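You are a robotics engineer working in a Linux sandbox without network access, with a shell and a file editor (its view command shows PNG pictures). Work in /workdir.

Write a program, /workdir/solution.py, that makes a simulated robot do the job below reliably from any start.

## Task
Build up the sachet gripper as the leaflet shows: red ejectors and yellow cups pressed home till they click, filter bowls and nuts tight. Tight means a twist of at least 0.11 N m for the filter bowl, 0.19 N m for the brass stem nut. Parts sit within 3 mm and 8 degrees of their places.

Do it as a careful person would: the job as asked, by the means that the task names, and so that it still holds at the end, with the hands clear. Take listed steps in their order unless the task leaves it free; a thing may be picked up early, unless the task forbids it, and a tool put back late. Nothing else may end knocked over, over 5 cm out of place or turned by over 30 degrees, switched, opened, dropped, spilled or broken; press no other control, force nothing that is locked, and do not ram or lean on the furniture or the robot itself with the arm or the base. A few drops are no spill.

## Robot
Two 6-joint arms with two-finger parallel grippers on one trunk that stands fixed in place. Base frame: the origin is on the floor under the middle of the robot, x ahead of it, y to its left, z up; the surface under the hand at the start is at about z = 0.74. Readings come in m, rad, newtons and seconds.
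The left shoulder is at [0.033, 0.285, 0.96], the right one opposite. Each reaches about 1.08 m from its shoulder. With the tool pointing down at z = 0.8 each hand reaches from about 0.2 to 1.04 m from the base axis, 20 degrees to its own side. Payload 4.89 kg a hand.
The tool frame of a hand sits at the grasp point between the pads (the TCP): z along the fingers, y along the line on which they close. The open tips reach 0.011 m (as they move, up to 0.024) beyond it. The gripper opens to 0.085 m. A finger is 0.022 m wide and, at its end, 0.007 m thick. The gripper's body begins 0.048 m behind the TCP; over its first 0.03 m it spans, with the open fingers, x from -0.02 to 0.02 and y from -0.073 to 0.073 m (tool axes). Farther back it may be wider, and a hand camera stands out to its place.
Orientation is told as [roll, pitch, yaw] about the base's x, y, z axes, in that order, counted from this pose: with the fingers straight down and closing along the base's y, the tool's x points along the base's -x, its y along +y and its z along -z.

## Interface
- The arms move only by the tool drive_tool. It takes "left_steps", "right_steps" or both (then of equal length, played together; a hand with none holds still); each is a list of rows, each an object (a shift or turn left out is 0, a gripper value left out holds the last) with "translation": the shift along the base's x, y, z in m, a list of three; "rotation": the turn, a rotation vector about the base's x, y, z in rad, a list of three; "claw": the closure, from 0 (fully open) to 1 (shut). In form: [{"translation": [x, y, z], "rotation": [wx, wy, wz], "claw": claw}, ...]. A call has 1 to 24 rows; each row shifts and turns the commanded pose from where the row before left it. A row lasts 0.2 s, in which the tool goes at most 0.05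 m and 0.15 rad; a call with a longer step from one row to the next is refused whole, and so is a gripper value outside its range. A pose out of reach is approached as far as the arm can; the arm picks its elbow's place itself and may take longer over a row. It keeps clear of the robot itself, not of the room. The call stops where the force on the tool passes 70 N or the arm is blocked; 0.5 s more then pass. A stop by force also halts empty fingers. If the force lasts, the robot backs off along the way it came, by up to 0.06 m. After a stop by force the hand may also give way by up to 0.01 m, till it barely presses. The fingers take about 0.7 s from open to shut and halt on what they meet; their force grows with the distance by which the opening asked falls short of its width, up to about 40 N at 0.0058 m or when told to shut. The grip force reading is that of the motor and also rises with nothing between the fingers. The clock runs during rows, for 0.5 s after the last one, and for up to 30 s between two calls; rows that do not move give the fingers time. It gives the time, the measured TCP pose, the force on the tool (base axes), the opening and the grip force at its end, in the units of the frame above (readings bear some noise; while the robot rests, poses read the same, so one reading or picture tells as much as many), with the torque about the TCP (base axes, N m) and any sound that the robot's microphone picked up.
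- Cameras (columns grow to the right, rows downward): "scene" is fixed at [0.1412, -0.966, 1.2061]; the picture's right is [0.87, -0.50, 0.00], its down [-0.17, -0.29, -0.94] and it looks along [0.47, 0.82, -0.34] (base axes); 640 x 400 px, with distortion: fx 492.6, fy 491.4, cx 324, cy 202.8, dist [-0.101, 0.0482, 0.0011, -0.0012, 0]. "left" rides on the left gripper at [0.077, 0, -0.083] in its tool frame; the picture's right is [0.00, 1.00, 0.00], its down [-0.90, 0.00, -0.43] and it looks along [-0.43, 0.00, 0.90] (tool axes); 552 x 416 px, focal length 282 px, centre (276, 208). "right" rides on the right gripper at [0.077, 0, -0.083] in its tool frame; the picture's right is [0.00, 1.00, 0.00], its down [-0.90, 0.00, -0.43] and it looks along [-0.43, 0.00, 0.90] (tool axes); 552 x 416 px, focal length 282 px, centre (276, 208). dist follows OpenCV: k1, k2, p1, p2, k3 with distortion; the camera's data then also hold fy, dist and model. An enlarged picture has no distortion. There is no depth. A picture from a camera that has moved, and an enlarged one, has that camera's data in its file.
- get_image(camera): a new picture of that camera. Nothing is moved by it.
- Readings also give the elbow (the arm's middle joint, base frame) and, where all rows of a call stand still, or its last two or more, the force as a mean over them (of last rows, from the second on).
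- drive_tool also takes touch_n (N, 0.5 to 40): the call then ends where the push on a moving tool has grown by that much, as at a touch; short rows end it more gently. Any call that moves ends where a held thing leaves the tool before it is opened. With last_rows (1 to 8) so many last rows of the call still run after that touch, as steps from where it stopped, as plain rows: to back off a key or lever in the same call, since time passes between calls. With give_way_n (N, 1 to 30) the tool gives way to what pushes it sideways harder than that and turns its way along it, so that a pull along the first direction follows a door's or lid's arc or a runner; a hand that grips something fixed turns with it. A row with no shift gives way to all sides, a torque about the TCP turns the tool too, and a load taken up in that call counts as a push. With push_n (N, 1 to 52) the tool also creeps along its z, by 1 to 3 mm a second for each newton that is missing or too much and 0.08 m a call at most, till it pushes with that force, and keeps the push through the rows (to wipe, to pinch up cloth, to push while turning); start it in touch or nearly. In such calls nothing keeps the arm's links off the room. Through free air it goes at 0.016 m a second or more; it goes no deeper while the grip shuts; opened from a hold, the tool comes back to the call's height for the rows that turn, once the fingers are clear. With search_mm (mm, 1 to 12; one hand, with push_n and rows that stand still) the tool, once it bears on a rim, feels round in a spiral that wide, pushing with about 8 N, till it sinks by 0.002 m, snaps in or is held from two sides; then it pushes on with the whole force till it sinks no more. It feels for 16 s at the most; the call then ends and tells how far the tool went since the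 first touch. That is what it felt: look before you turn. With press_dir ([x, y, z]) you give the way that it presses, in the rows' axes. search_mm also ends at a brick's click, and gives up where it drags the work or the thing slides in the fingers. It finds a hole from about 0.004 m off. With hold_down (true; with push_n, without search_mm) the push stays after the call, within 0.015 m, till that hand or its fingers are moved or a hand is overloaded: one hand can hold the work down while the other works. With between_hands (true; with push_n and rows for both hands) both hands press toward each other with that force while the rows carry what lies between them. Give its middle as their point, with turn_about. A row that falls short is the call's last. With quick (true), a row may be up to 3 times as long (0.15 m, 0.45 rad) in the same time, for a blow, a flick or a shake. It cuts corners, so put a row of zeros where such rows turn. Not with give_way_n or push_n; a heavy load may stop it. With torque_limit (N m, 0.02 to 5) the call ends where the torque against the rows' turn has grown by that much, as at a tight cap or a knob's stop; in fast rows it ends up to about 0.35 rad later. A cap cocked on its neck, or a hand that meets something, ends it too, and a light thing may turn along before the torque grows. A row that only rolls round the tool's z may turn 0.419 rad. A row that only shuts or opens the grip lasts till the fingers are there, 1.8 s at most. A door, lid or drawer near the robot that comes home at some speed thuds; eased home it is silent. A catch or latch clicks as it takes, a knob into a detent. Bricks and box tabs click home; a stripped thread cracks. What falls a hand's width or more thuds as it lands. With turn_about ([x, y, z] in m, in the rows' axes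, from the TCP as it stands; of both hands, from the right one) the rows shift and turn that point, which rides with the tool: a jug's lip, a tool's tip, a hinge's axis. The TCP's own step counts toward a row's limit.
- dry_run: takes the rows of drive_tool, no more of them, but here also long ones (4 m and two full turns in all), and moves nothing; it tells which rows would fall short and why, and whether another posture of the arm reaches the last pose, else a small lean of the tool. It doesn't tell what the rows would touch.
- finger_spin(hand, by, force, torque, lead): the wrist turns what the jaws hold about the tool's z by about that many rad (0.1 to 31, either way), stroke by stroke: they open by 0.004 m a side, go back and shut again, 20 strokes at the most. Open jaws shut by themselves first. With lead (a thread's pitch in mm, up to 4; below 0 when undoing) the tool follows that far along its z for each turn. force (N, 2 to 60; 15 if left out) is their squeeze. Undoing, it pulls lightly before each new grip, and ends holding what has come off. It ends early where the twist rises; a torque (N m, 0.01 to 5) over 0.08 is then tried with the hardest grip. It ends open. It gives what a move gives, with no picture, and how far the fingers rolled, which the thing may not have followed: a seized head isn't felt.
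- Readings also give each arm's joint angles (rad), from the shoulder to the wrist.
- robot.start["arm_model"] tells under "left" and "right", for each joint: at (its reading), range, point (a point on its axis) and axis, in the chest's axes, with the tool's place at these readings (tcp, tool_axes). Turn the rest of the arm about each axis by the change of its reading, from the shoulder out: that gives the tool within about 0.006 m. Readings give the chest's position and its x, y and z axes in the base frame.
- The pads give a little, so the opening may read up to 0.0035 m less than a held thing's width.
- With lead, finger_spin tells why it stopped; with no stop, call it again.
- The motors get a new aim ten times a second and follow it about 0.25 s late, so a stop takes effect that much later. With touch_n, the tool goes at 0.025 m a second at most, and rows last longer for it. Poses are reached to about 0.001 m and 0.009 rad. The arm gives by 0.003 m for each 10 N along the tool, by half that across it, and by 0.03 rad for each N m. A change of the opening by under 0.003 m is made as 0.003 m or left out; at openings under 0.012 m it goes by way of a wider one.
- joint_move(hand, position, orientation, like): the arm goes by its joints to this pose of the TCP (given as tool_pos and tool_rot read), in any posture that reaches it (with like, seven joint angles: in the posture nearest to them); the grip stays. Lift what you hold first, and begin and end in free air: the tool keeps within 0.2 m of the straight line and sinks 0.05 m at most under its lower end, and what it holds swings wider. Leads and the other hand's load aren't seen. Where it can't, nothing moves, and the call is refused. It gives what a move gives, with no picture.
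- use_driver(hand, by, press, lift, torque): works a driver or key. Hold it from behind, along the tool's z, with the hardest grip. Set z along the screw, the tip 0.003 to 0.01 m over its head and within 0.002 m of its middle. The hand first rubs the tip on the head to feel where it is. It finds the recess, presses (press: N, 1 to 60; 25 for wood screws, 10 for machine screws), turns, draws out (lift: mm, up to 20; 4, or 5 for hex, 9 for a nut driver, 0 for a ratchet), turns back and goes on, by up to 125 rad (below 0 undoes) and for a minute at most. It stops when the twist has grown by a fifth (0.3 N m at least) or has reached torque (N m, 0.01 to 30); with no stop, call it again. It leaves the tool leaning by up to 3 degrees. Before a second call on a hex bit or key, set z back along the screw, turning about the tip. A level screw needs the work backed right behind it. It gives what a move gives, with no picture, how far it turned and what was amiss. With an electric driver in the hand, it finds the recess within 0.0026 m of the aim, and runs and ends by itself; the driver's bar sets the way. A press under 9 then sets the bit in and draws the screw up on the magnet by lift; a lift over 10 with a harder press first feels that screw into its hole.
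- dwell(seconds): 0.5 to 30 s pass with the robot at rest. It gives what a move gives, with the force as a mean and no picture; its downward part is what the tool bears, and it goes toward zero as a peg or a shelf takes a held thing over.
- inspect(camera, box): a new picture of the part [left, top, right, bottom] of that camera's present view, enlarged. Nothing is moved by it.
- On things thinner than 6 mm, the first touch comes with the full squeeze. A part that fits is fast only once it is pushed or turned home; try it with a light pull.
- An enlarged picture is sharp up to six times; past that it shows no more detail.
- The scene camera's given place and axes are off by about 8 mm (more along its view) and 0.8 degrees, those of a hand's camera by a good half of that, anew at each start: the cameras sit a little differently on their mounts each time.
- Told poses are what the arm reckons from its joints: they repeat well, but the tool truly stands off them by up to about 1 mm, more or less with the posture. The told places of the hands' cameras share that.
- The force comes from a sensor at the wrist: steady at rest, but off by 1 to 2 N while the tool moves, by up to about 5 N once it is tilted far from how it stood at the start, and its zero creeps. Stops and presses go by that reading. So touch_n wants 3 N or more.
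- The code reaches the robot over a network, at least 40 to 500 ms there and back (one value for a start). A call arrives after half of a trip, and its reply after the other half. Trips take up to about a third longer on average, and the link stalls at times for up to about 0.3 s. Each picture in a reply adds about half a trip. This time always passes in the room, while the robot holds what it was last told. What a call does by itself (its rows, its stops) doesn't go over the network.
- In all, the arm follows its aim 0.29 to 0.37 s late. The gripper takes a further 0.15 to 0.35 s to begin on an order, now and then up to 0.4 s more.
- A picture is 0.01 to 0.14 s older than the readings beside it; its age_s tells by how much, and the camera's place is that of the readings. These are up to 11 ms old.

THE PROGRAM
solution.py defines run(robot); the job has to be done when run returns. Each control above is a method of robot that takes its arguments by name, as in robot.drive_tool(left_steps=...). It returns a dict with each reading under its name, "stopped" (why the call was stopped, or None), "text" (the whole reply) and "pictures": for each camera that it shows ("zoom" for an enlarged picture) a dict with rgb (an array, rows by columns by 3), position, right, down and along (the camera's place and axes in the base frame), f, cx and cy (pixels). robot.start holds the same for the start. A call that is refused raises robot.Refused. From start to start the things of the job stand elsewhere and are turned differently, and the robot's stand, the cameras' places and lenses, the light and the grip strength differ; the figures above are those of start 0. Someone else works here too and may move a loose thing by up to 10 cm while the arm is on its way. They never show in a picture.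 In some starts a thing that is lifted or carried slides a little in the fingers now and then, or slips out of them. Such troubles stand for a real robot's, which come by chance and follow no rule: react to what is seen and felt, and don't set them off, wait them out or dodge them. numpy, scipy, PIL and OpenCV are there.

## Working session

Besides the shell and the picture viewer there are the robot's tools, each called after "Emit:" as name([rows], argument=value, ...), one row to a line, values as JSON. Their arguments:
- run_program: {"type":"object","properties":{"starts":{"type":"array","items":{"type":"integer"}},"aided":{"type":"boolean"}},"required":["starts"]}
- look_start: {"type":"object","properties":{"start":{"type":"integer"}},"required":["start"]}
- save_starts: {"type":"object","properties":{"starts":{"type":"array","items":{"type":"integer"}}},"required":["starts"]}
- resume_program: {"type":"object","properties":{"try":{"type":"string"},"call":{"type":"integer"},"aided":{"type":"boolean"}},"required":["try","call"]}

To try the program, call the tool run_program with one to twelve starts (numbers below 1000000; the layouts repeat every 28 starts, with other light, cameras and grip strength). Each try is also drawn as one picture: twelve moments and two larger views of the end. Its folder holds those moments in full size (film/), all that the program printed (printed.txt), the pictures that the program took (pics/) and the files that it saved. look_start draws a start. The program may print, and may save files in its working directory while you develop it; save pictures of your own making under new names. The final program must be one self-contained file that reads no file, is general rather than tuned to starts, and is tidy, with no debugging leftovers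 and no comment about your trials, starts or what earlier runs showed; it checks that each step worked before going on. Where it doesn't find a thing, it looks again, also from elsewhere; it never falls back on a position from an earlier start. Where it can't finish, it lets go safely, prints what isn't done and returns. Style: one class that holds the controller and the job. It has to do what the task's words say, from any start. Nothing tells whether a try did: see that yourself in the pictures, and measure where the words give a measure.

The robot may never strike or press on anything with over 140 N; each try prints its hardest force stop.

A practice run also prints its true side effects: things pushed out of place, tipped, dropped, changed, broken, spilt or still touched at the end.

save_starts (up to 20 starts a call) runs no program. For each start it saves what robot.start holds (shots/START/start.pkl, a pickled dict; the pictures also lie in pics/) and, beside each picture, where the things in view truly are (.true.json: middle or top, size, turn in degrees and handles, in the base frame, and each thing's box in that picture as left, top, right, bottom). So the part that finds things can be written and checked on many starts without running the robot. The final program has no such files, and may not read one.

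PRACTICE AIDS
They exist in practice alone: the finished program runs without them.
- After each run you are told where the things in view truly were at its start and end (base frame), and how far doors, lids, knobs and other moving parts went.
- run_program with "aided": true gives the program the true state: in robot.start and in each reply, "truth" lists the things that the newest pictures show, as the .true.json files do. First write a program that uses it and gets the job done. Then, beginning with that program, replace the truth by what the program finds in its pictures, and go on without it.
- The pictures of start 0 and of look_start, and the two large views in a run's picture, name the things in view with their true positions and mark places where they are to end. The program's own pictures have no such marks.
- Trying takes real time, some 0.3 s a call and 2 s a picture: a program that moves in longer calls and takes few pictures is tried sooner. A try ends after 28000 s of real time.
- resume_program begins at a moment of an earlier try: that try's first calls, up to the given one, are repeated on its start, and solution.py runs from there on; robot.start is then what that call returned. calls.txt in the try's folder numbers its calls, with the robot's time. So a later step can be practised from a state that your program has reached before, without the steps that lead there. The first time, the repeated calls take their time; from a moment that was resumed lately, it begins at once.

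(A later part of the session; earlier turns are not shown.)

Emit:
run_program(starts=[112,113,114,115,116,117,118,119,120,121,122,123], aided=true)

```text
start 112: the program ran to its end; ended at 1409 s after 692 calls; force stops 0; side effects: none; picture: runs/015_start112/film.png
truly, at the start (base frame, m): filter element middle [0.716, 0.156, 0.758], turned -35.0 degrees; spacer sleeve middle [0.477, 0.112, 0.751], turned -51.0 degrees; filter element middle [0.723, 0.043, 0.758], turned 69.0 degrees; spacer sleeve middle [0.529, 0.108, 0.751], turned -44.0 degrees; filter element middle [0.746, 0.083, 0.758], turned 13.0 degrees; spacer sleeve middle [0.812, -0.148, 0.751], turned -143.0 degrees; backing plate middle [0.58, -0.355, 0.756], turned -100.0 degrees; ejector cartridge middle [0.691, 0.222, 0.758], turned 68.0 degrees; filter bowl middle [0.765, -0.031, 0.765], turned -16.0 degrees; brass stem nut middle [0.728, -0.272, 0.747], turned 123.0 degrees; bellows cup middle [0.685, -0.551, 0.755], turned 22.0 degrees; ejector cartridge middle [0.529, -0.208, 0.758], turned -106.0 degrees; filter bowl middle [0.465, -0.112, 0.765], turned 67.0 degrees; brass stem nut middle [0.475, -0.202, 0.747], turned 19.0 degrees; bellows cup middle [0.846, -0.501, 0.755], turned 0.0 degrees; ejector cartridge middle [0.574, 0.056, 0.758], turned -159.0 degrees
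truly, at the end (base frame, m): filter element middle [0.642, -0.132, 0.801], turned -129.0 degrees; spacer sleeve middle [0.585, -0.15, 0.806], turned -51.0 degrees; filter element middle [0.67, -0.15, 0.813], turned 68.0 degrees; spacer sleeve middle [0.587, -0.065, 0.806], turned -43.0 degrees; filter element middle [0.67, -0.066, 0.813], turned 18.0 degrees; spacer sleeve middle [0.586, -0.236, 0.806], turned -133.0 degrees; backing plate middle [0.586, -0.15, 0.821], turned -90.0 degrees; ejector cartridge middle [0.628, -0.065, 0.797], turned 48.0 degrees; filter bowl middle [0.67, -0.065, 0.82], turned -20.0 degrees; brass stem nut middle [0.586, -0.15, 0.832], turned 112.0 degrees; bellows cup middle [0.586, -0.235, 0.856], turned 22.0 degrees; ejector cartridge middle [0.628, -0.235, 0.797], turned -48.0 degrees; filter bowl middle [0.67, -0.235, 0.82], turned 77.0 degrees; brass stem nut middle [0.586, -0.065, 0.832], turned 4.0 degrees; bellows cup middle [0.586, -0.065, 0.856], turned 0.0 degrees; ejector cartridge middle [0.628, -0.15, 0.797], turned -143.0 degrees
FAIL filter element rounds
done 19

start 113: the program ran to its end; ended at 2625 s after 1241 calls; force stops 0; side effects: none; picture: runs/015_start113/film.png
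truly, at the start (base frame, m): filter element middle [0.695, 0.238, 0.758], turned 68.0 degrees; spacer sleeve middle [0.292, 0.045, 0.751], turned -30.0 degrees; filter element middle [0.723, -0.07, 0.758], turned -7.0 degrees; spacer sleeve middle [0.422, -0.075, 0.751], turned -166.0 degrees; filter element middle [0.66, 0.314, 0.758], turned 133.0 degrees; spacer sleeve middle [0.549, 0.07, 0.751], turned 14.0 degrees; backing plate middle [0.436, -0.292, 0.756], turned -72.0 degrees; ejector cartridge middle [0.654, 0.101, 0.758], turned -64.0 degrees; filter bowl middle [0.444, 0.083, 0.765], turned -124.0 degrees; brass stem nut middle [0.692, -0.143, 0.747], turned -115.0 degrees; bellows cup middle [0.536, -0.468, 0.755], turned -105.0 degrees; ejector cartridge middle [0.279, 0.188, 0.758], turned 67.0 degrees; filter bowl middle [0.629, 0.153, 0.765], turned 17.0 degrees; brass stem nut middle [0.6, -0.254, 0.747], turned -75.0 degrees; bellows cup middle [0.635, 0.01, 0.755], turned 6.0 degrees; ejector cartridge middle [0.666, -0.098, 0.758], turned -164.0 degrees
truly, at the end (base frame, m): filter element middle [0.57, -0.05, 0.813], turned 63.0 degrees; spacer sleeve middle [0.225, -0.062, 0.75], turned -138.0 degrees; filter element middle [0.57, -0.135, 0.813], turned 156.0 degrees; spacer sleeve middle [0.486, -0.135, 0.806], turned 174.0 degrees; filter element middle [0.57, 0.035, 0.813], turned 111.0 degrees; spacer sleeve middle [0.486, 0.035, 0.806], turned -45.0 degrees; backing plate middle [0.486, -0.05, 0.821], turned -90.0 degrees; ejector cartridge middle [0.528, 0.035, 0.797], turned -49.0 degrees; filter bowl middle [0.57, -0.05, 0.82], turned -117.0 degrees; brass stem nut middle [0.486, -0.05, 0.832], turned -140.0 degrees; bellows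 cup middle [0.486, -0.135, 0.856], turned -111.0 degrees; ejector cartridge middle [0.528, -0.05, 0.797], turned -34.0 degrees; filter bowl middle [0.57, 0.035, 0.82], turned 3.0 degrees; bellows cup middle [0.486, 0.035, 0.856], turned -2.0 degrees; ejector cartridge middle [0.528, -0.135, 0.797], turned -160.0 degrees; filter bowl middle [0.57, -0.135, 0.82], turned 170.0 degrees
FAIL spacer sleeve rounds
FAIL stem nut no further stem nut was found
done 19

start 114: the program ran to its end; ended at 2170 s after 907 calls; force stops 0; side effects: none; picture: runs/015_start114/film.png
truly, at the start (base frame, m): filter element middle [0.746, 0.298, 0.758], turned -102.0 degrees; spacer sleeve middle [0.747, 0.187, 0.751], turned -94.0 degrees; filter element middle [0.514, 0.245, 0.758], turned 146.0 degrees; spacer sleeve middle [0.481, 0.031, 0.751], turned -91.0 degrees; filter element middle [0.748, 0.337, 0.758], turned 55.0 degrees; spacer sleeve middle [0.492, -0.181, 0.751], turned -68.0 degrees; backing plate middle [0.626, -0.272, 0.756], turned -73.0 degrees; ejector cartridge middle [0.381, 0.202, 0.758], turned 111.0 degrees; filter bowl middle [0.721, 0.071, 0.765], turned -3.0 degrees; brass stem nut middle [0.774, -0.093, 0.747], turned -17.0 degrees; bellows cup middle [0.783, -0.217, 0.755], turned 91.0 degrees; ejector cartridge middle [0.63, 0.405, 0.758], turned -59.0 degrees; filter bowl middle [0.806, 0.082, 0.765], turned 21.0 degrees; brass stem nut middle [0.716, -0.249, 0.747], turned -109.0 degrees; bellows cup middle [0.393, -0.162, 0.755], turned -170.0 degrees; ejector cartridge middle [0.444, -0.04, 0.758], turned 7.0 degrees
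truly, at the end (base frame, m): filter element middle [0.67, -0.05, 0.813], turned -97.0 degrees; spacer sleeve middle [0.586, 0.035, 0.806], turned -94.0 degrees; filter element middle [0.67, -0.135, 0.813], turned -149.0 degrees; spacer sleeve middle [0.586, -0.05, 0.806], turned -73.0 degrees; spacer sleeve middle [0.586, -0.135, 0.806], turned -69.0 degrees; backing plate middle [0.586, -0.05, 0.821], turned -90.0 degrees; ejector cartridge middle [0.628, -0.05, 0.797], turned 105.0 degrees; filter bowl middle [0.67, 0.035, 0.82], turned 54.0 degrees; bellows cup middle [0.586, -0.05, 0.856], turned 97.0 degrees; ejector cartridge middle [0.628, 0.035, 0.797], turned -53.0 degrees; filter bowl middle [0.67, -0.05, 0.82], turned 6.0 degrees; brass stem nut middle [0.586, -0.05, 0.832], turned -124.0 degrees; bellows cup middle [0.586, 0.035, 0.856], turned -175.0 degrees; ejector cartridge middle [0.628, -0.135, 0.797], turned 12.0 degrees; filter bowl middle [0.67, -0.135, 0.82], turned -133.0 degrees; brass stem nut middle [0.586, -0.135, 0.832], turned -62.0 degrees
FAIL stem nut rounds
done 19

start 115: the program ran to its end; ended at 1883 s after 827 calls; force stops 0; side effects: none; picture: runs/015_start115/film.png
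truly, at the start (base frame, m): filter element middle [0.628, 0.321, 0.758], turned -40.0 degrees; spacer sleeve middle [0.719, 0.131, 0.751], turned -178.0 degrees; filter element middle [0.338, 0.296, 0.758], turned 0.0 degrees; spacer sleeve middle [0.439, -0.06, 0.751], turned 58.0 degrees; filter element middle [0.718, -0.074, 0.758], turned 61.0 degrees; spacer sleeve middle [0.359, -0.086, 0.751], turned -33.0 degrees; backing plate middle [0.465, -0.329, 0.756], turned -91.0 degrees; ejector cartridge middle [0.683, 0.126, 0.758], turned 18.0 degrees; filter bowl middle [0.303, 0.07, 0.765], turned -137.0 degrees; brass stem nut middle [0.247, -0.145, 0.747], turned -142.0 degrees; bellows cup middle [0.407, -0.144, 0.755], turned 40.0 degrees; ejector cartridge middle [0.607, 0.03, 0.758], turned -142.0 degrees; filter bowl middle [0.636, -0.057, 0.765], turned -86.0 degrees; brass stem nut middle [0.703, -0.385, 0.747], turned -96.0 degrees; bellows cup middle [0.573, -0.352, 0.755], turned 28.0 degrees; ejector cartridge middle [0.341, 0.005, 0.758], turned 6.0 degrees
truly, at the end (base frame, m): filter element middle [0.57, 0.035, 0.813], turned -39.0 degrees; spacer sleeve middle [0.486, 0.035, 0.806], turned -144.0 degrees; filter element middle [0.57, -0.05, 0.813], turned 0.0 degrees; spacer sleeve middle [0.486, -0.05, 0.806], turned 88.0 degrees; filter element middle [0.57, -0.135, 0.813], turned 71.0 degrees; spacer sleeve middle [0.486, -0.135, 0.806], turned -54.0 degrees; backing plate middle [0.486, -0.05, 0.821], turned -90.0 degrees; ejector cartridge middle [0.528, 0.035, 0.797], turned 14.0 degrees; filter bowl middle [0.57, -0.05, 0.82], turned -166.0 degrees; brass stem nut middle [0.486, 0.035, 0.832], turned -179.0 degrees; bellows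 cup middle [0.486, -0.05, 0.856], turned 39.0 degrees; ejector cartridge middle [0.528, -0.05, 0.797], turned -78.0 degrees; filter bowl middle [0.57, -0.135, 0.82], turned -82.0 degrees; brass stem nut middle [0.486, -0.135, 0.832], turned -115.0 degrees; bellows cup middle [0.486, -0.135, 0.856], turned 23.0 degrees; ejector cartridge middle [0.528, -0.135, 0.797], turned 1.0 degrees
done 19

start 116: the program ran to its end; ended at 1828 s after 871 calls; force stops 0; side effects: vg ejector0 on the floor; picture: runs/015_start116/film.png
truly, at the start (base frame, m): filter element middle [0.788, -0.135, 0.758], turned -97.0 degrees; spacer sleeve middle [0.744, 0.139, 0.751], turned 1.0 degrees; filter element middle [0.46, -0.022, 0.758], turned -67.0 degrees; spacer sleeve middle [0.442, 0.203, 0.751], turned 1.0 degrees; filter element middle [0.377, -0.013, 0.758], turned -57.0 degrees; spacer sleeve middle [0.552, 0.322, 0.751], turned 89.0 degrees; backing plate middle [0.556, -0.35, 0.756], turned -90.0 degrees; ejector cartridge middle [0.525, -0.009, 0.758], turned 67.0 degrees; filter bowl middle [0.711, -0.026, 0.765], turned -60.0 degrees; brass stem nut middle [0.492, -0.354, 0.747], turned -104.0 degrees; bellows cup middle [0.452, -0.149, 0.755], turned 86.0 degrees; ejector cartridge middle [0.539, -0.13, 0.758], turned 37.0 degrees; filter bowl middle [0.479, -0.074, 0.765], turned 81.0 degrees; brass stem nut middle [0.664, -0.29, 0.747], turned -27.0 degrees; bellows cup middle [0.737, -0.361, 0.755], turned -56.0 degrees; ejector cartridge middle [0.696, 0.361, 0.758], turned -126.0 degrees
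truly, at the end (base frame, m): spacer sleeve middle [0.585, -0.185, 0.806], turned 1.0 degrees; filter element middle [0.67, -0.015, 0.813], turned 54.0 degrees; spacer sleeve middle [0.586, -0.1, 0.806], turned -99.0 degrees; spacer sleeve middle [0.586, -0.015, 0.806], turned 67.0 degrees; backing plate middle [0.586, -0.101, 0.821], turned -90.0 degrees; filter bowl middle [0.67, -0.1, 0.82], turned -60.0 degrees; brass stem nut middle [0.586, -0.185, 0.832], turned -118.0 degrees; bellows cup middle [0.586, -0.015, 0.856], turned 81.0 degrees; ejector cartridge middle [0.628, -0.1, 0.797], turned 43.0 degrees; brass stem nut middle [0.586, -0.1, 0.832], turned -58.0 degrees; bellows cup middle [0.586, -0.1, 0.856], turned -52.0 degrees; ejector cartridge middle [0.628, -0.015, 0.797], turned -161.0 degrees; filter bowl middle [0.67, -0.015, 0.82], turned 153.0 degrees; brass stem nut middle [0.586, -0.015, 0.832], turned 88.0 degrees; bellows cup middle [0.586, -0.185, 0.856], turned 46.0 degrees; tie rod nut middle [0.553, -0.59, 0.751], turned -90.0 degrees
FAIL ejector no further ejector was found
done 19

start 117: the program ran to its end; ended at 2338 s after 954 calls; force stops 1, the hardest at 70 N; side effects: none; picture: runs/015_start117/film.png
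truly, at the start (base frame, m): filter element middle [0.775, 0.28, 0.758], turned -54.0 degrees; spacer sleeve middle [0.824, 0.137, 0.751], turned -36.0 degrees; filter element middle [0.763, -0.056, 0.758], turned -110.0 degrees; spacer sleeve middle [0.54, 0.096, 0.751], turned 19.0 degrees; filter element middle [0.552, -0.144, 0.758], turned -23.0 degrees; spacer sleeve middle [0.875, -0.043, 0.751], turned -60.0 degrees; backing plate middle [0.644, -0.322, 0.756], turned -60.0 degrees; ejector cartridge middle [0.491, 0.06, 0.758], turned 42.0 degrees; filter bowl middle [0.574, -0.101, 0.765], turned -172.0 degrees; brass stem nut middle [0.416, -0.235, 0.747], turned 105.0 degrees; bellows cup middle [0.47, -0.149, 0.755], turned -65.0 degrees; ejector cartridge middle [0.572, 0.162, 0.758], turned 134.0 degrees; filter bowl middle [0.549, 0.214, 0.765], turned -55.0 degrees; brass stem nut middle [0.845, -0.263, 0.747], turned 51.0 degrees; bellows cup middle [0.502, -0.069, 0.755], turned -60.0 degrees; ejector cartridge middle [0.772, -0.015, 0.758], turned 121.0 degrees
truly, at the end (base frame, m): filter element middle [0.72, 0.035, 0.813], turned -59.0 degrees; spacer sleeve middle [0.636, -0.051, 0.806], turned -31.0 degrees; filter element middle [0.72, -0.051, 0.813], turned -110.0 degrees; spacer sleeve middle [0.636, 0.034, 0.806], turned 44.0 degrees; filter element middle [0.72, -0.135, 0.813], turned -76.0 degrees; spacer sleeve middle [0.636, -0.135, 0.806], turned -64.0 degrees; backing plate middle [0.636, -0.051, 0.821], turned -90.0 degrees; ejector cartridge middle [0.678, -0.05, 0.797], turned 45.0 degrees; filter bowl middle [0.72, -0.135, 0.82], turned -168.0 degrees; bellows cup middle [0.636, -0.05, 0.856], turned -62.0 degrees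; ejector cartridge middle [0.678, 0.035, 0.797], turned 150.0 degrees; filter bowl middle [0.72, -0.05, 0.82], turned -60.0 degrees; brass stem nut middle [0.636, -0.05, 0.832], turned 38.0 degrees; bellows cup middle [0.636, 0.035, 0.856], turned -72.0 degrees; ejector cartridge middle [0.678, -0.135, 0.797], turned 50.0 degrees; filter bowl middle [0.72, 0.035, 0.82], turned 165.0 degrees
done 19

start 118: the program ran to its end; ended at 1997 s after 863 calls; force stops 0; side effects: none; picture: runs/015_start118/film.png
truly, at the start (base frame, m): filter element middle [0.438, 0.061, 0.758], turned 116.0 degrees; spacer sleeve middle [0.508, -0.029, 0.751], turned -60.0 degrees; filter element middle [0.713, -0.153, 0.758], turned -60.0 degrees; spacer sleeve middle [0.577, -0.073, 0.751], turned -69.0 degrees; filter element middle [0.381, -0.017, 0.758], turned 140.0 degrees; spacer sleeve middle [0.751, -0.175, 0.751], turned -123.0 degrees; backing plate middle [0.484, -0.419, 0.756], turned -105.0 degrees; ejector cartridge middle [0.525, 0.159, 0.758], turned -11.0 degrees; filter bowl middle [0.47, -0.204, 0.765], turned 4.0 degrees; brass stem nut middle [0.443, -0.154, 0.747], turned -16.0 degrees; bellows cup middle [0.692, -0.2, 0.755], turned -65.0 degrees; ejector cartridge middle [0.672, -0.025, 0.758], turned 71.0 degrees; filter bowl middle [0.513, 0.226, 0.765], turned -106.0 degrees; brass stem nut middle [0.751, -0.339, 0.747], turned -7.0 degrees; bellows cup middle [0.592, -0.611, 0.755], turned 4.0 degrees; ejector cartridge middle [0.498, -0.278, 0.758], turned 68.0 degrees
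truly, at the end (base frame, m): filter element middle [0.62, -0.115, 0.813], turned 116.0 degrees; spacer sleeve middle [0.536, -0.114, 0.806], turned -61.0 degrees; filter element middle [0.62, -0.285, 0.813], turned 95.0 degrees; spacer sleeve middle [0.536, -0.2, 0.806], turned -113.0 degrees; filter element middle [0.62, -0.2, 0.813], turned 146.0 degrees; spacer sleeve middle [0.536, -0.285, 0.806], turned -120.0 degrees; backing plate middle [0.536, -0.199, 0.821], turned -90.0 degrees; ejector cartridge middle [0.578, -0.115, 0.797], turned -11.0 degrees; filter bowl middle [0.62, -0.285, 0.82], turned -43.0 degrees; brass stem nut middle [0.536, -0.115, 0.832], turned -26.0 degrees; bellows cup middle [0.536, -0.115, 0.856], turned -57.0 degrees; ejector cartridge middle [0.578, -0.2, 0.797], turned 81.0 degrees; filter bowl middle [0.62, -0.115, 0.82], turned -114.0 degrees; brass stem nut middle [0.536, -0.2, 0.832], turned -28.0 degrees; ejector cartridge middle [0.517, -0.238, 0.751], turned 113.0 degrees; filter bowl middle [0.62, -0.2, 0.82], turned 53.0 degrees
FAIL ejector rounds
FAIL stem nut rounds
done 19

start 119: the program ran to its end; ended at 1914 s after 921 calls; force stops 0; side effects: none; picture: runs/015_start119/film.png
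truly, at the start (base frame, m): filter element middle [0.625, -0.112, 0.758], turned -114.0 degrees; spacer sleeve middle [0.66, 0.142, 0.751], turned 30.0 degrees; filter element middle [0.503, -0.028, 0.758], turned -148.0 degrees; spacer sleeve middle [0.562, -0.007, 0.751], turned -48.0 degrees; filter element middle [0.694, 0.061, 0.758], turned -164.0 degrees; spacer sleeve middle [0.63, 0.002, 0.751], turned -134.0 degrees; backing plate middle [0.437, -0.411, 0.756], turned -67.0 degrees; ejector cartridge middle [0.412, -0.101, 0.758], turned -158.0 degrees; filter bowl middle [0.724, 0.106, 0.765], turned -64.0 degrees; brass stem nut middle [0.713, -0.193, 0.747], turned -35.0 degrees; bellows cup middle [0.62, -0.344, 0.755], turned -40.0 degrees; ejector cartridge middle [0.637, -0.249, 0.758], turned -173.0 degrees; filter bowl middle [0.611, -0.072, 0.765], turned -78.0 degrees; brass stem nut middle [0.5, -0.273, 0.747], turned -98.0 degrees; bellows cup middle [0.668, -0.403, 0.755], turned -173.0 degrees; ejector cartridge middle [0.706, -0.115, 0.758], turned -24.0 degrees
truly, at the end (base frame, m): filter element middle [0.57, -0.236, 0.813], turned -113.0 degrees; spacer sleeve middle [0.486, -0.065, 0.806], turned -50.0 degrees; filter element middle [0.57, -0.15, 0.813], turned -148.0 degrees; spacer sleeve middle [0.486, -0.15, 0.806], turned 3.0 degrees; filter element middle [0.57, -0.066, 0.813], turned -165.0 degrees; spacer sleeve middle [0.485, -0.235, 0.806], turned -170.0 degrees; backing plate middle [0.486, -0.15, 0.821], turned -90.0 degrees; ejector cartridge middle [0.528, -0.065, 0.797], turned -157.0 degrees; filter bowl middle [0.57, -0.15, 0.82], turned -64.0 degrees; brass stem nut middle [0.486, -0.065, 0.832], turned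 -65.0 degrees; bellows cup middle [0.486, -0.065, 0.856], turned -79.0 degrees; ejector cartridge middle [0.528, -0.235, 0.797], turned -123.0 degrees; filter bowl middle [0.57, -0.065, 0.82], turned -93.0 degrees; brass stem nut middle [0.486, -0.15, 0.832], turned -110.0 degrees; bellows cup middle [0.486, -0.15, 0.856], turned -169.0 degrees; filter bowl middle [0.57, -0.235, 0.82], turned -151.0 degrees
done 19

start 120: the program ran to its end; ended at 1769 s after 751 calls; force stops 0; side effects: none; picture: runs/015_start120/film.png
truly, at the start (base frame, m): filter element middle [0.82, 0.254, 0.758], turned -174.0 degrees; spacer sleeve middle [0.751, 0.113, 0.751], turned -15.0 degrees; filter element middle [0.675, -0.254, 0.758], turned 167.0 degrees; spacer sleeve middle [0.489, -0.034, 0.751], turned 11.0 degrees; filter element middle [0.661, 0.041, 0.758], turned 18.0 degrees; spacer sleeve middle [0.748, -0.161, 0.751], turned 80.0 degrees; backing plate middle [0.543, -0.311, 0.756], turned -86.0 degrees; ejector cartridge middle [0.497, 0.216, 0.758], turned -134.0 degrees; filter bowl middle [0.437, 0.011, 0.765], turned -138.0 degrees; brass stem nut middle [0.721, -0.045, 0.747], turned -69.0 degrees; bellows cup middle [0.786, -0.387, 0.755], turned -167.0 degrees; ejector cartridge middle [0.74, 0.153, 0.758], turned -96.0 degrees; filter bowl middle [0.529, -0.078, 0.765], turned -11.0 degrees; brass stem nut middle [0.857, -0.401, 0.747], turned -3.0 degrees; bellows cup middle [0.765, -0.237, 0.755], turned 68.0 degrees; ejector cartridge middle [0.82, 0.2, 0.758], turned -150.0 degrees
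truly, at the end (base frame, m): filter element middle [0.67, -0.1, 0.813], turned 118.0 degrees; spacer sleeve middle [0.586, -0.016, 0.806], turned 75.0 degrees; filter element middle [0.67, -0.185, 0.813], turned 173.0 degrees; spacer sleeve middle [0.586, -0.1, 0.806], turned 41.0 degrees; filter element middle [0.67, -0.015, 0.813], turned 15.0 degrees; spacer sleeve middle [0.586, -0.186, 0.806], turned 60.0 degrees; backing plate middle [0.586, -0.101, 0.821], turned -90.0 degrees; ejector cartridge middle [0.628, -0.015, 0.797], turned -118.0 degrees; filter bowl middle [0.67, -0.015, 0.82], turned -133.0 degrees; brass stem nut middle [0.586, -0.015, 0.832], turned -163.0 degrees; bellows cup middle [0.586, -0.185, 0.856], turned -172.0 degrees; ejector cartridge middle [0.628, -0.1, 0.797], turned -71.0 degrees; filter bowl middle [0.67, -0.185, 0.82], turned -9.0 degrees; brass stem nut middle [0.586, -0.1, 0.832], turned -24.0 degrees; bellows cup middle [0.586, -0.015, 0.856], turned 71.0 degrees; ejector cartridge middle [0.628, -0.185, 0.797], turned -145.0 degrees
done 19

start 121: the program ran to its end; ended at 2155 s after 887 calls; force stops 0; side effects: none; picture: runs/015_start121/film.png
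truly, at the start (base frame, m): filter element middle [0.757, 0.071, 0.758], turned 121.0 degrees; spacer sleeve middle [0.49, -0.162, 0.751], turned 115.0 degrees; filter element middle [0.75, -0.048, 0.758], turned -169.0 degrees; spacer sleeve middle [0.383, 0.12, 0.751], turned 34.0 degrees; filter element middle [0.499, 0.2, 0.758], turned -99.0 degrees; spacer sleeve middle [0.645, 0.187, 0.751], turned -155.0 degrees; backing plate middle [0.533, -0.526, 0.756], turned -109.0 degrees; ejector cartridge middle [0.492, 0.047, 0.758], turned 51.0 degrees; filter bowl middle [0.722, -0.185, 0.765], turned -117.0 degrees; brass stem nut middle [0.443, -0.178, 0.747], turned -156.0 degrees; bellows cup middle [0.752, -0.455, 0.755], turned -117.0 degrees; ejector cartridge middle [0.733, -0.104, 0.758], turned 19.0 degrees; filter bowl middle [0.84, 0.061, 0.765], turned -166.0 degrees; brass stem nut middle [0.421, -0.441, 0.747], turned -45.0 degrees; bellows cup middle [0.436, -0.266, 0.755], turned 176.0 degrees; ejector cartridge middle [0.678, -0.093, 0.758], turned 142.0 degrees
truly, at the end (base frame, m): spacer sleeve middle [0.536, -0.335, 0.806], turned 122.0 degrees; filter element middle [0.62, -0.335, 0.813], turned 176.0 degrees; spacer sleeve middle [0.536, -0.25, 0.806], turned 35.0 degrees; filter element middle [0.62, -0.165, 0.813], turned -104.0 degrees; spacer sleeve middle [0.536, -0.165, 0.806], turned -155.0 degrees; backing plate middle [0.536, -0.25, 0.821], turned -90.0 degrees; ejector cartridge middle [0.578, -0.165, 0.797], turned 57.0 degrees; filter bowl middle [0.62, -0.335, 0.82], turned -165.0 degrees; brass stem nut middle [0.536, -0.165, 0.832], turned -166.0 degrees; bellows cup middle [0.536, -0.25, 0.856], turned -114.0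 degrees; ejector cartridge middle [0.578, -0.25, 0.797], turned 44.0 degrees; filter bowl middle [0.62, -0.25, 0.82], turned -160.0 degrees; brass stem nut middle [0.536, -0.335, 0.832], turned -61.0 degrees; bellows cup middle [0.536, -0.165, 0.856], turned 179.0 degrees; ejector cartridge middle [0.578, -0.335, 0.797], turned 65.0 degrees; filter bowl middle [0.62, -0.165, 0.82], turned -99.0 degrees
done 19

start 122: the program ran to its end; ended at 1553 s after 821 calls; force stops 0; side effects: none; picture: runs/015_start122/film.png
truly, at the start (base frame, m): filter element middle [0.73, 0.302, 0.758], turned -139.0 degrees; spacer sleeve middle [0.504, 0.023, 0.751], turned -74.0 degrees; filter element middle [0.723, 0.184, 0.758], turned 166.0 degrees; spacer sleeve middle [0.68, -0.133, 0.751], turned 99.0 degrees; filter element middle [0.727, 0.064, 0.758], turned -58.0 degrees; spacer sleeve middle [0.837, 0.225, 0.751], turned 72.0 degrees; backing plate middle [0.501, -0.304, 0.756], turned -95.0 degrees; ejector cartridge middle [0.591, 0.319, 0.758], turned 1.0 degrees; filter bowl middle [0.454, 0.228, 0.765], turned 4.0 degrees; brass stem nut middle [0.677, -0.398, 0.747], turned -82.0 degrees; bellows cup middle [0.657, -0.188, 0.755], turned -42.0 degrees; ejector cartridge middle [0.645, 0.022, 0.758], turned 154.0 degrees; filter bowl middle [0.481, 0.133, 0.765], turned -76.0 degrees; brass stem nut middle [0.467, -0.101, 0.747], turned -93.0 degrees; bellows cup middle [0.769, -0.164, 0.755], turned 6.0 degrees; ejector cartridge middle [0.405, -0.044, 0.758], turned 129.0 degrees
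truly, at the end (base frame, m): filter element middle [0.62, -0.015, 0.813], turned -123.0 degrees; filter element middle [0.62, -0.1, 0.813], turned 111.0 degrees; filter element middle [0.62, -0.185, 0.813], turned -55.0 degrees; backing plate middle [0.536, -0.1, 0.821], turned -90.0 degrees; ejector cartridge middle [0.578, -0.015, 0.797], turned 6.0 degrees; filter bowl middle [0.454, 0.228, 0.765], turned 4.0 degrees; brass stem nut middle [0.536, -0.1, 0.832], turned -109.0 degrees; bellows cup middle [0.536, -0.185, 0.856], turned -54.0 degrees; ejector cartridge middle [0.578, -0.1, 0.797], turned 110.0 degrees; filter bowl middle [0.481, 0.133, 0.765], turned -76.0 degrees; brass stem nut middle [0.536, -0.015, 0.832], turned -109.0 degrees; bellows cup middle [0.536, -0.015, 0.856], turned 11.0 degrees; ejector cartridge middle [0.578, -0.185, 0.797], turned 144.0 degrees; filter bowl middle [0.62, -0.185, 0.826], turned -118.0 degrees; brass stem nut middle [0.536, -0.185, 0.832], turned 172.0 degrees; bellows cup middle [0.536, -0.1, 0.856], turned -24.0 degrees
FAIL filter bowl rounds
done 19

start 123: the program ran to its end; ended at 1999 s after 847 calls; force stops 0; side effects: none; picture: runs/015_start123/film.png
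truly, at the start (base frame, m): filter element middle [0.614, 0.005, 0.758], turned -149.0 degrees; spacer sleeve middle [0.603, -0.064, 0.751], turned -55.0 degrees; filter element middle [0.656, 0.129, 0.758], turned 130.0 degrees; spacer sleeve middle [0.874, -0.038, 0.751], turned -15.0 degrees; filter element middle [0.533, -0.09, 0.758], turned -56.0 degrees; spacer sleeve middle [0.656, -0.227, 0.751], turned -72.0 degrees; backing plate middle [0.567, -0.276, 0.756], turned -95.0 degrees; ejector cartridge middle [0.794, 0.255, 0.758], turned 18.0 degrees; filter bowl middle [0.569, 0.141, 0.765], turned 89.0 degrees; brass stem nut middle [0.836, -0.236, 0.747], turned -164.0 degrees; bellows cup middle [0.758, -0.475, 0.755], turned -174.0 degrees; ejector cartridge middle [0.823, -0.044, 0.758], turned 50.0 degrees; filter bowl middle [0.836, 0.197, 0.765], turned 172.0 degrees; brass stem nut middle [0.612, -0.439, 0.747], turned 81.0 degrees; bellows cup middle [0.79, -0.298, 0.755], turned -62.0 degrees; ejector cartridge middle [0.859, -0.085, 0.758], turned -42.0 degrees
truly, at the end (base frame, m): filter element middle [0.77, -0.015, 0.813], turned -144.0 degrees; spacer sleeve middle [0.686, -0.015, 0.806], turned 4.0 degrees; backing plate middle [0.686, -0.1, 0.821], turned -90.0 degrees; ejector cartridge middle [0.728, -0.015, 0.797], turned 22.0 degrees; brass stem nut middle [0.686, -0.1, 0.832], turned -166.0 degrees; ejector cartridge middle [0.728, -0.1, 0.797], turned 37.0 degrees; filter bowl middle [0.77, -0.015, 0.82], turned 170.0 degrees; filter bowl middle [0.77, -0.1, 0.82], turned 101.0 degrees; bellows cup middle [0.686, -0.1, 0.856], turned 55.0 degrees; tie rod nut middle [0.653, -0.59, 0.751], turned -90.0 degrees; tie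 rod nut middle [0.653, -0.65, 0.751], turned -90.0 degrees; cylinder head middle [0.682, -0.74, 0.759], turned -90.0 degrees; tie rod nut middle [0.718, -0.59, 0.751], turned -90.0 degrees; tie rod nut middle [0.718, -0.65, 0.751], turned -90.0 degrees
FAIL filter element rounds
done 19
```

```bash
cd /workdir; ls; wc -l src/*.py dev.py x_inj.py; cat mk.sh lg.sh
```

```text
__pycache__
ba0.py
c0.npy
dev.py
ed.py
lg.sh
lib.py
mk.sh
mont.py
off.py
pics
runs
rv.py
shots
slides.py
solution.py
src
src_v1
start0
t1.py
t10.py
t11.py
t12.py
t13.py
t14.py
t15.py
t16.py
t17.py
t18.py
t19.py
t2.py
t20.py
t21.py
t3.py
t4.py
t5.py
t6.py
t7.py
t8.py
t9.py
truth.py
x_drop.py
x_inj.py
x_stat.py
  176 src/a_head.py
  125 src/b_motion.py
  218 src/c_vision.py
   90 src/d_block.py
  196 src/e_parts.py
  195 src/e_stray.py
  260 src/f_plan.py
  340 src/g_job.py
   56 dev.py
   40 x_inj.py
 1696 total
#!/bin/bash
cd /workdir; cat src/*.py dev.py $1 > solution.py; python3 -m py_compile solution.py && date
#!/bin/bash
# unusual events of runs
for d in runs/$1*; do echo "== $d"; grep -v "^\[[0-9]* [0-9]*s\]   \. " $d/log.txt | grep -v "\] look \|\] stroke \|\] snap True\|\] fitted \|\] enter .* -0\.0\|\] enter .* -\?0\.000\|\] enter .* 0\.0$\|\] mount\|\] leaflet\|\] loose\|pitch=0.0 lean=None" | cut -c1-${2:-200}; done
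```

```bash
cd /workdir; cat src/a_head.py src/b_motion.py
```

```text
"""Builds up the sachet gripper with two arms and their hand cameras.

The order is the leaflet's: ejectors, filter elements, filter bowls, spacer
sleeves, backing plate, stem nuts, cups.  A part that has fallen, or that can
only be taken with a leaning hand, is first stood on a free spot of the bench.
Lengths are in m, angles in rad.
"""
from collections import Counter, namedtuple
from contextlib import suppress
from functools import lru_cache
from itertools import permutations, product
from types import SimpleNamespace

import cv2
import numpy as np
from scipy import ndimage
from scipy.optimize import least_squares, minimize
from scipy.spatial import ConvexHull, KDTree
from scipy.spatial.transform import Rotation

BENCH = 0.74
BENCH_TINT = np.array([0.9, 1.0, 0.97], np.float32)
CELL = 0.004                            # the map of the bench
CELLS = np.stack(np.meshgrid(np.arange(0.1, 1.04, CELL), np.arange(-0.9, 0.7, CELL)), -1)
DECK = BENCH + 0.055                    # top of the manifold block
PITCH, ROW = 0.085, 0.042               # between stations, between rows
MARKS = np.array([(x, k * PITCH, z) for k in (-1, 0, 1)        # bosses and holes
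                  for x, z in ((ROW, 0.005), (0, -0.0005))])
PLATE_REST = 0.012                      # height of the rests on which the plate waits

CLEAR = DECK + 0.09                     # what travels stays above this height
HOVER = CLEAR + 0.03
OPEN, PAD = 0.085, 0.011                # widest gap, half a finger's width
REACH = (0.27, 0.86)                    # easy range from an arm's first axis
LENS = np.array([0.077, 0.0, -0.083])   # the hand camera in the tool frame, and its axes
LENS_AXES = np.array([[0, -0.9028, -0.43], [1, 0, 0], [0, -0.43, 0.9028]])
WRIST = 2.85                            # roll used to either side
LEAN = (-0.58, 0.99)                    # the tool's pitch, camera low and high: a quarter turn
PITCHES = (0.0, -0.2, 0.2, -0.4, 0.4, 0.7, *LEAN)
DOWN = np.diag([-1.0, 1.0, -1.0])
UP = np.array([0.0, 0.0, 1.0])
SIDE = {"left": 1.0, "right": -1.0}
HUES = {"red": (2, 17), "orange": (26, 10), "brass": (45, 10), "yellow": (67, 17),
        "green": (146, 17), "blue": (210, 17)}                 # middle and width, in degrees

# A thing is a stack of layers, the most telling first.  With a (half) length it is a
# slab and its radius is half its width.
# grip: the fingertips above its foot; row: where it goes on the block;
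# entry, rest, seat: its foot above the deck where it meets its counterpart, where it
# stops under a light push, and when it is home; lead, torque: of its thread.
Layer = namedtuple("Layer", "colour radius low high")
Kind = namedtuple("Kind", "name radius height layers length grip row entry rest seat lead torque",
                  defaults=[0.0] * 8)
BLOCK = Kind("block", 0.06, 0.022, (), 0.11)
PEDESTAL = Kind("pedestal", 0.035, 0.033, (), 0.055)
FLANGE = Kind("flange", 0.05, 0.006, (), 0.072)
BOSS = Kind("boss", 0.01, 0.01, ())
STEM = Kind("stem", 0.005, 0.06, (Layer("white", 0.005, 0, 0.06),))
EJECTOR = Kind("ejector", 0.008, 0.036,
               (Layer("red", 0.008, 0.016, 0.036), Layer("brass", 0.0055, 0, 0.016)),
               grip=0.021, row=0, entry=0.0, rest=-0.004, seat=-0.016)
FILTER = Kind("filter element", 0.006, 0.036, (Layer("white", 0.006, 0, 0.036),),
              grip=0.018, row=1, entry=0.01, rest=0.0, seat=0.0)
BOWL = Kind("filter bowl", 0.0145, 0.05,
            (Layer("blue", 0.0145, 0.038, 0.05), Layer("clear", 0.014, 0, 0.038)),
            grip=0.033, row=1, entry=0.036, rest=0.006, seat=0.0, lead=0.002, torque=0.22)
SLEEVE = Kind("spacer sleeve", 0.01, 0.022, (Layer("orange", 0.01, 0, 0.022),),
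              grip=0.006, row=-1, entry=0.06, rest=0.0, seat=0.0)
PLATE = Kind("backing plate", 0.017, 0.008, (Layer("green", 0.017, 0, 0.008),), 0.108,
             grip=0.0, row=-1, entry=0.06, rest=0.022, seat=0.022)
NUT = Kind("stem nut", 0.013, 0.014,
           (Layer("brass", 0.013, 0.003, 0.014), Layer("brass", 0.009, 0, 0.003)),
           grip=0.0045, row=-1, entry=0.06, rest=0.039, seat=0.03, lead=0.0015, torque=0.33)
CUP = Kind("cup", 0.014, 0.03,
           (Layer("yellow", 0.014, 0, 0.018), Layer("white", 0.0125, 0.018, 0.03)),
           grip=0.004, row=-1, entry=0.06, rest=0.058, seat=0.046)
STEPS = (EJECTOR, FILTER, BOWL, SLEEVE, PLATE, NUT, CUP)


class SachetGripperJob:
    """The controller and the job."""

    class GiveUp(Exception):
        """The job cannot be finished."""

    class Dropped(Exception):
        """The load has left the fingers."""

    def __init__(self, robot):
        self.robot = robot
        self.state = dict(robot.start)
        chest = np.array(robot.start["chest position"])
        self.pivot = {hand: chest + robot.start["arm_model"][hand]["point"][0] for hand in SIDE}
        self.mount = {hand: np.zeros(7) for hand in SIDE}   # shift, turn, focal error
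        self.pitch = {hand: 0.0 for hand in SIDE}
        self.tint = {}
        self.sites = {}         # hand -> the block's x, y, yaw as that hand sees it
        self.leaflet = np.zeros((0, 2))                     # points along its foot
        self.bare = np.zeros(CELLS.shape[:2], bool)         # where the bench has been seen
        self.loose = []
        self.done = []          # (kind, station)
        self.misses = Counter()     # (hand, kind, station) -> failed tries
        self.active = None
        self.load = None

    # ---------------------------------------------------------------- geometry

    @staticmethod
    def turn(yaw, pitch=0.0):
        """The rotation that pitches about y and then yaws about z."""
        cy, sy, cp, sp = np.cos(yaw), np.sin(yaw), np.cos(pitch), np.sin(pitch)
        return np.array([[cy * cp, -sy, cy * sp], [sy * cp, cy, sy * sp], [-sp, 0, cp]])

    @staticmethod
    def wrap(angle, period=2 * np.pi):
        return (angle + period / 2) % period - period / 2

    @staticmethod
    def prism(radius, low, high, length=0.0):
        """The corners of a cylinder or, given a length, of a slab with cut corners."""
        if length:
            rim = [(i * x, j * y) for x, y in ((length - 0.008, radius), (length, radius - 0.008))
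                   for i in (1, -1) for j in (1, -1)]
        else:
            angle = np.linspace(0, 2 * np.pi, 40, endpoint=False)
            rim = radius * np.c_[np.cos(angle), np.sin(angle)]
        return np.vstack([np.c_[rim, np.full(len(rim), level)] for level in (low, high)])

    @staticmethod
    def thing(kind, foot, axes=np.eye(3), doubt=False):
        """doubt: how it lies is not known yet; tried: the grasps that failed on it."""
        return SimpleNamespace(kind=kind, foot=np.array(foot, float), axes=axes, doubt=doubt,
                               examined=False, sure=0.0, worth=0.0, tried=[])

    def body(self, thing):
        kind = thing.kind
        return self.prism(kind.radius, 0, kind.height, kind.length) @ thing.axes.T + thing.foot

    @staticmethod
    def middle(thing):
        return thing.foot + thing.axes[:, 2] * thing.kind.height / 2

    @staticmethod
    def upright(thing):
        return thing.axes[2, 2] > 0.999

    def site(self, hand):
        return self.sites.get(hand, next(iter(self.sites.values())))

    def on_block(self, site, points):
        """Block coordinates (origin on the deck's middle) to base coordinates."""
        return np.asarray(points) @ self.turn(site[2]).T + [site[0], site[1], DECK]

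    def in_block(self, site, points):
        return (np.asarray(points)[..., :2] - site[:2]) @ self.turn(site[2])[:2, :2]

    def block_distance(self, hand, points):
        outside = np.abs(self.in_block(self.site(hand), points)) - [BLOCK.radius, BLOCK.length]
        return np.linalg.norm(np.maximum(outside, 0), axis=-1)

    def mounted(self, hand, kind, place):
        site = self.site(hand)
        return self.thing(kind, self.on_block(site, place), self.turn(site[2] + np.pi / 2))

    def station(self, hand, kind, index):
        """A part as it is to end."""
        return self.mounted(hand, kind, [kind.row * ROW, index * PITCH, kind.seat])

    def fixtures(self, hand):
        """The block first, then what it stands on and all that is fitted to it."""
        places = [(BLOCK, [0, 0, -BLOCK.height])]
        places += [(kind, [0, 0, BENCH - DECK]) for kind in (PEDESTAL, FLANGE)]
        places += [(kind, [x, index * PITCH, 0])
                   for kind, x in ((STEM, -ROW), (BOSS, ROW)) for index in (-1, 0, 1)]
        return ([self.mounted(hand, *place) for place in places]
                + [self.station(hand, *entry) for entry in self.done])

    # ------------------------------------------------------------------ motion

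    def tcp(self, hand):
        return np.array(self.state[hand + "_tool_pos"], float)

    def axes(self, hand):
        return Rotation.from_euler("xyz", self.state[hand + "_tool_rot"]).as_matrix() @ DOWN

    def gap(self, hand):
        return self.state[hand + "_finger_gap"]

    @staticmethod
    def tip(gap):
        """How far the fingertips reach beyond the TCP; they swing on an arc."""
        return np.sqrt(0.0575 ** 2 - (gap / 2 - 0.0055) ** 2) - 0.033

    def heading(self, hand, point, pitch=0.0, yaw=0.0):
        """The tool's yaw at that point with the wrist in the middle of its range."""
        dx, dy, _ = point + 0.242 * self.turn(yaw, pitch)[:, 2] - self.pivot[hand]
        return np.arctan2(dy, dx) + SIDE[hand] * np.arcsin(min(0.134 / np.hypot(dx, dy), 1))

    def yaw(self, hand):
        """The tool's yaw, counted on past half a turn as the wrist is wound."""
        joints = self.state[hand + "_joint angles"]
        wound = SIDE[hand] * (joints[6] - joints[0])
        return wound + self.wrap(self.state[hand + "_tool_rot"][2] - wound)

    def wrist(self, hand, point, pitch=0.0, yaw=0.0):
        """Where the forearm ends at that pose; None if the arm cannot take it with ease."""
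        back = self.turn(yaw, pitch)[:, 2]
        ahead, aside, _ = self.turn(self.heading(hand, point, pitch, yaw)).T
        link = np.cross(aside, back)
        wrist = point + 0.242 * back - 0.1 * link / np.linalg.norm(link)
        out, up = (wrist - self.pivot[hand]) @ ahead, wrist[2] - self.pivot[hand][2]
        easy = out > 0.13 and np.hypot(out, up) < 0.803 and wrist[2] > BENCH + 0.12
        return wrist if easy else None

    def within_reach(self, hand, point):
        """The nearest point for looking that is easy to reach and short of the leaflet."""
        point = np.array(point, float)
        beside = np.abs(self.leaflet[:, 1] - point[1]) < 0.08
        point[0] = min(point[0], self.leaflet[beside, 0].min(initial=9) - 0.02)
        arm = (point - self.pivot[hand]) * [1, 1, 0]
        length = np.linalg.norm(arm)
        return point + arm * (np.clip(length, *REACH) / length - 1)

    def nearer_hand(self, point):
        return min(SIDE, key=lambda hand: np.linalg.norm(point - self.pivot[hand])
                   + 0.15 * (hand != self.active))

    def drive(self, hand, rows, **options):
        """Plays rows, watching the load; returns why they were stopped, or None."""
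        for first in range(0, len(rows), 24):
            reply = self.robot.drive_tool(**{hand + "_steps": rows[first:first + 24]}, **options)
            self.state.update(reply)
            if self.load is not None and self.load.hand == hand:
                self.load.clicked |= "snap" in reply["text"]
                if self.gap(hand) < self.load.width - 0.003:
                    raise self.Dropped
            if reply["stopped"]:
                break
        return reply["stopped"]

    @staticmethod
    def claw(gap):
        return {"claw": float(np.clip(1 - gap / OPEN, 0, 1))}

    def move(self, hand, *points, yaw=None, pitch=None, gap=None, step=0.048, **options):
        """Straight lines through the points; the tool turns on the last of them."""
        at, axes = self.tcp(hand), self.axes(hand)
        begin = np.array([self.yaw(hand), self.state[hand + "_tool_rot"][1]])
        self.pitch[hand] = self.pitch[hand] if pitch is None else pitch
        swing = np.array([begin[0] if yaw is None else yaw, self.pitch[hand]]) - begin
        rows = []
        for number, point in enumerate(points, 1):
            last = number == len(points)
            count = int(max(1, np.ceil(np.linalg.norm(point - at) / step),
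                            last * np.ceil(np.linalg.norm(swing) / 0.135)))
            for k in range(1, count + 1):
                aim = self.turn(*(begin + last * swing * k / count)) @ DOWN
                rows.append({"translation": ((point - at) / count).tolist(),
                             "rotation": Rotation.from_matrix(aim @ axes.T).as_rotvec().tolist()})
                axes = aim
            rows += [] if last else [{}]
            at = np.asarray(point, float)
        if gap is not None:
            rows[-count].update(self.claw(gap))
        return self.drive(hand, rows, **options)

    def roll(self, hand, angle, step, before=(), **options):
        count = int(np.ceil(abs(angle) / step))
        return self.drive(hand, [*before] + [{"rotation": [0, 0, angle / count]}] * count,
                          **options)

    def travel(self, hand, point, yaw=None, pitch=0.0, gap=None):
        """Goes to a point over the top of everything; True if the tool got there.

        The other arm makes way first.  A strong lean is taken up and given up on the spot.
        """
        if self.active not in (None, hand):
            self.park(self.active)
        self.active = hand
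        point = np.asarray(point, float)
        yaw = self.yaw(hand) if yaw is None else yaw
        middle = self.heading(hand, point, pitch, yaw)
        yaw = np.clip(yaw, middle - WRIST, middle + WRIST)
        level = min(point[2], HOVER + 0.035)
        if self.tcp(hand)[2] < level - 0.012:
            self.move(hand, np.r_[self.tcp(hand)[:2], level])
        if abs(self.pitch[hand]) > 0.45:
            self.move(hand, self.tcp(hand), pitch=0.0)
        if abs(pitch) > 0.45:
            self.move(hand, point, yaw=yaw, pitch=0.0, gap=gap)
        for _ in range(2):
            self.move(hand, point, yaw=yaw, pitch=pitch, gap=gap)
            askew = Rotation.from_matrix(self.axes(hand).T @ self.turn(yaw, pitch) @ DOWN)
            if np.linalg.norm(self.tcp(hand) - point) < 0.006 and askew.magnitude() < 0.04:
                return True
        return False

    def park(self, hand):
        self.active = hand
        self.travel(hand, [0.4, 0.6 * SIDE[hand], 1.05], 0.8 * SIDE[hand])
        self.active = None
```

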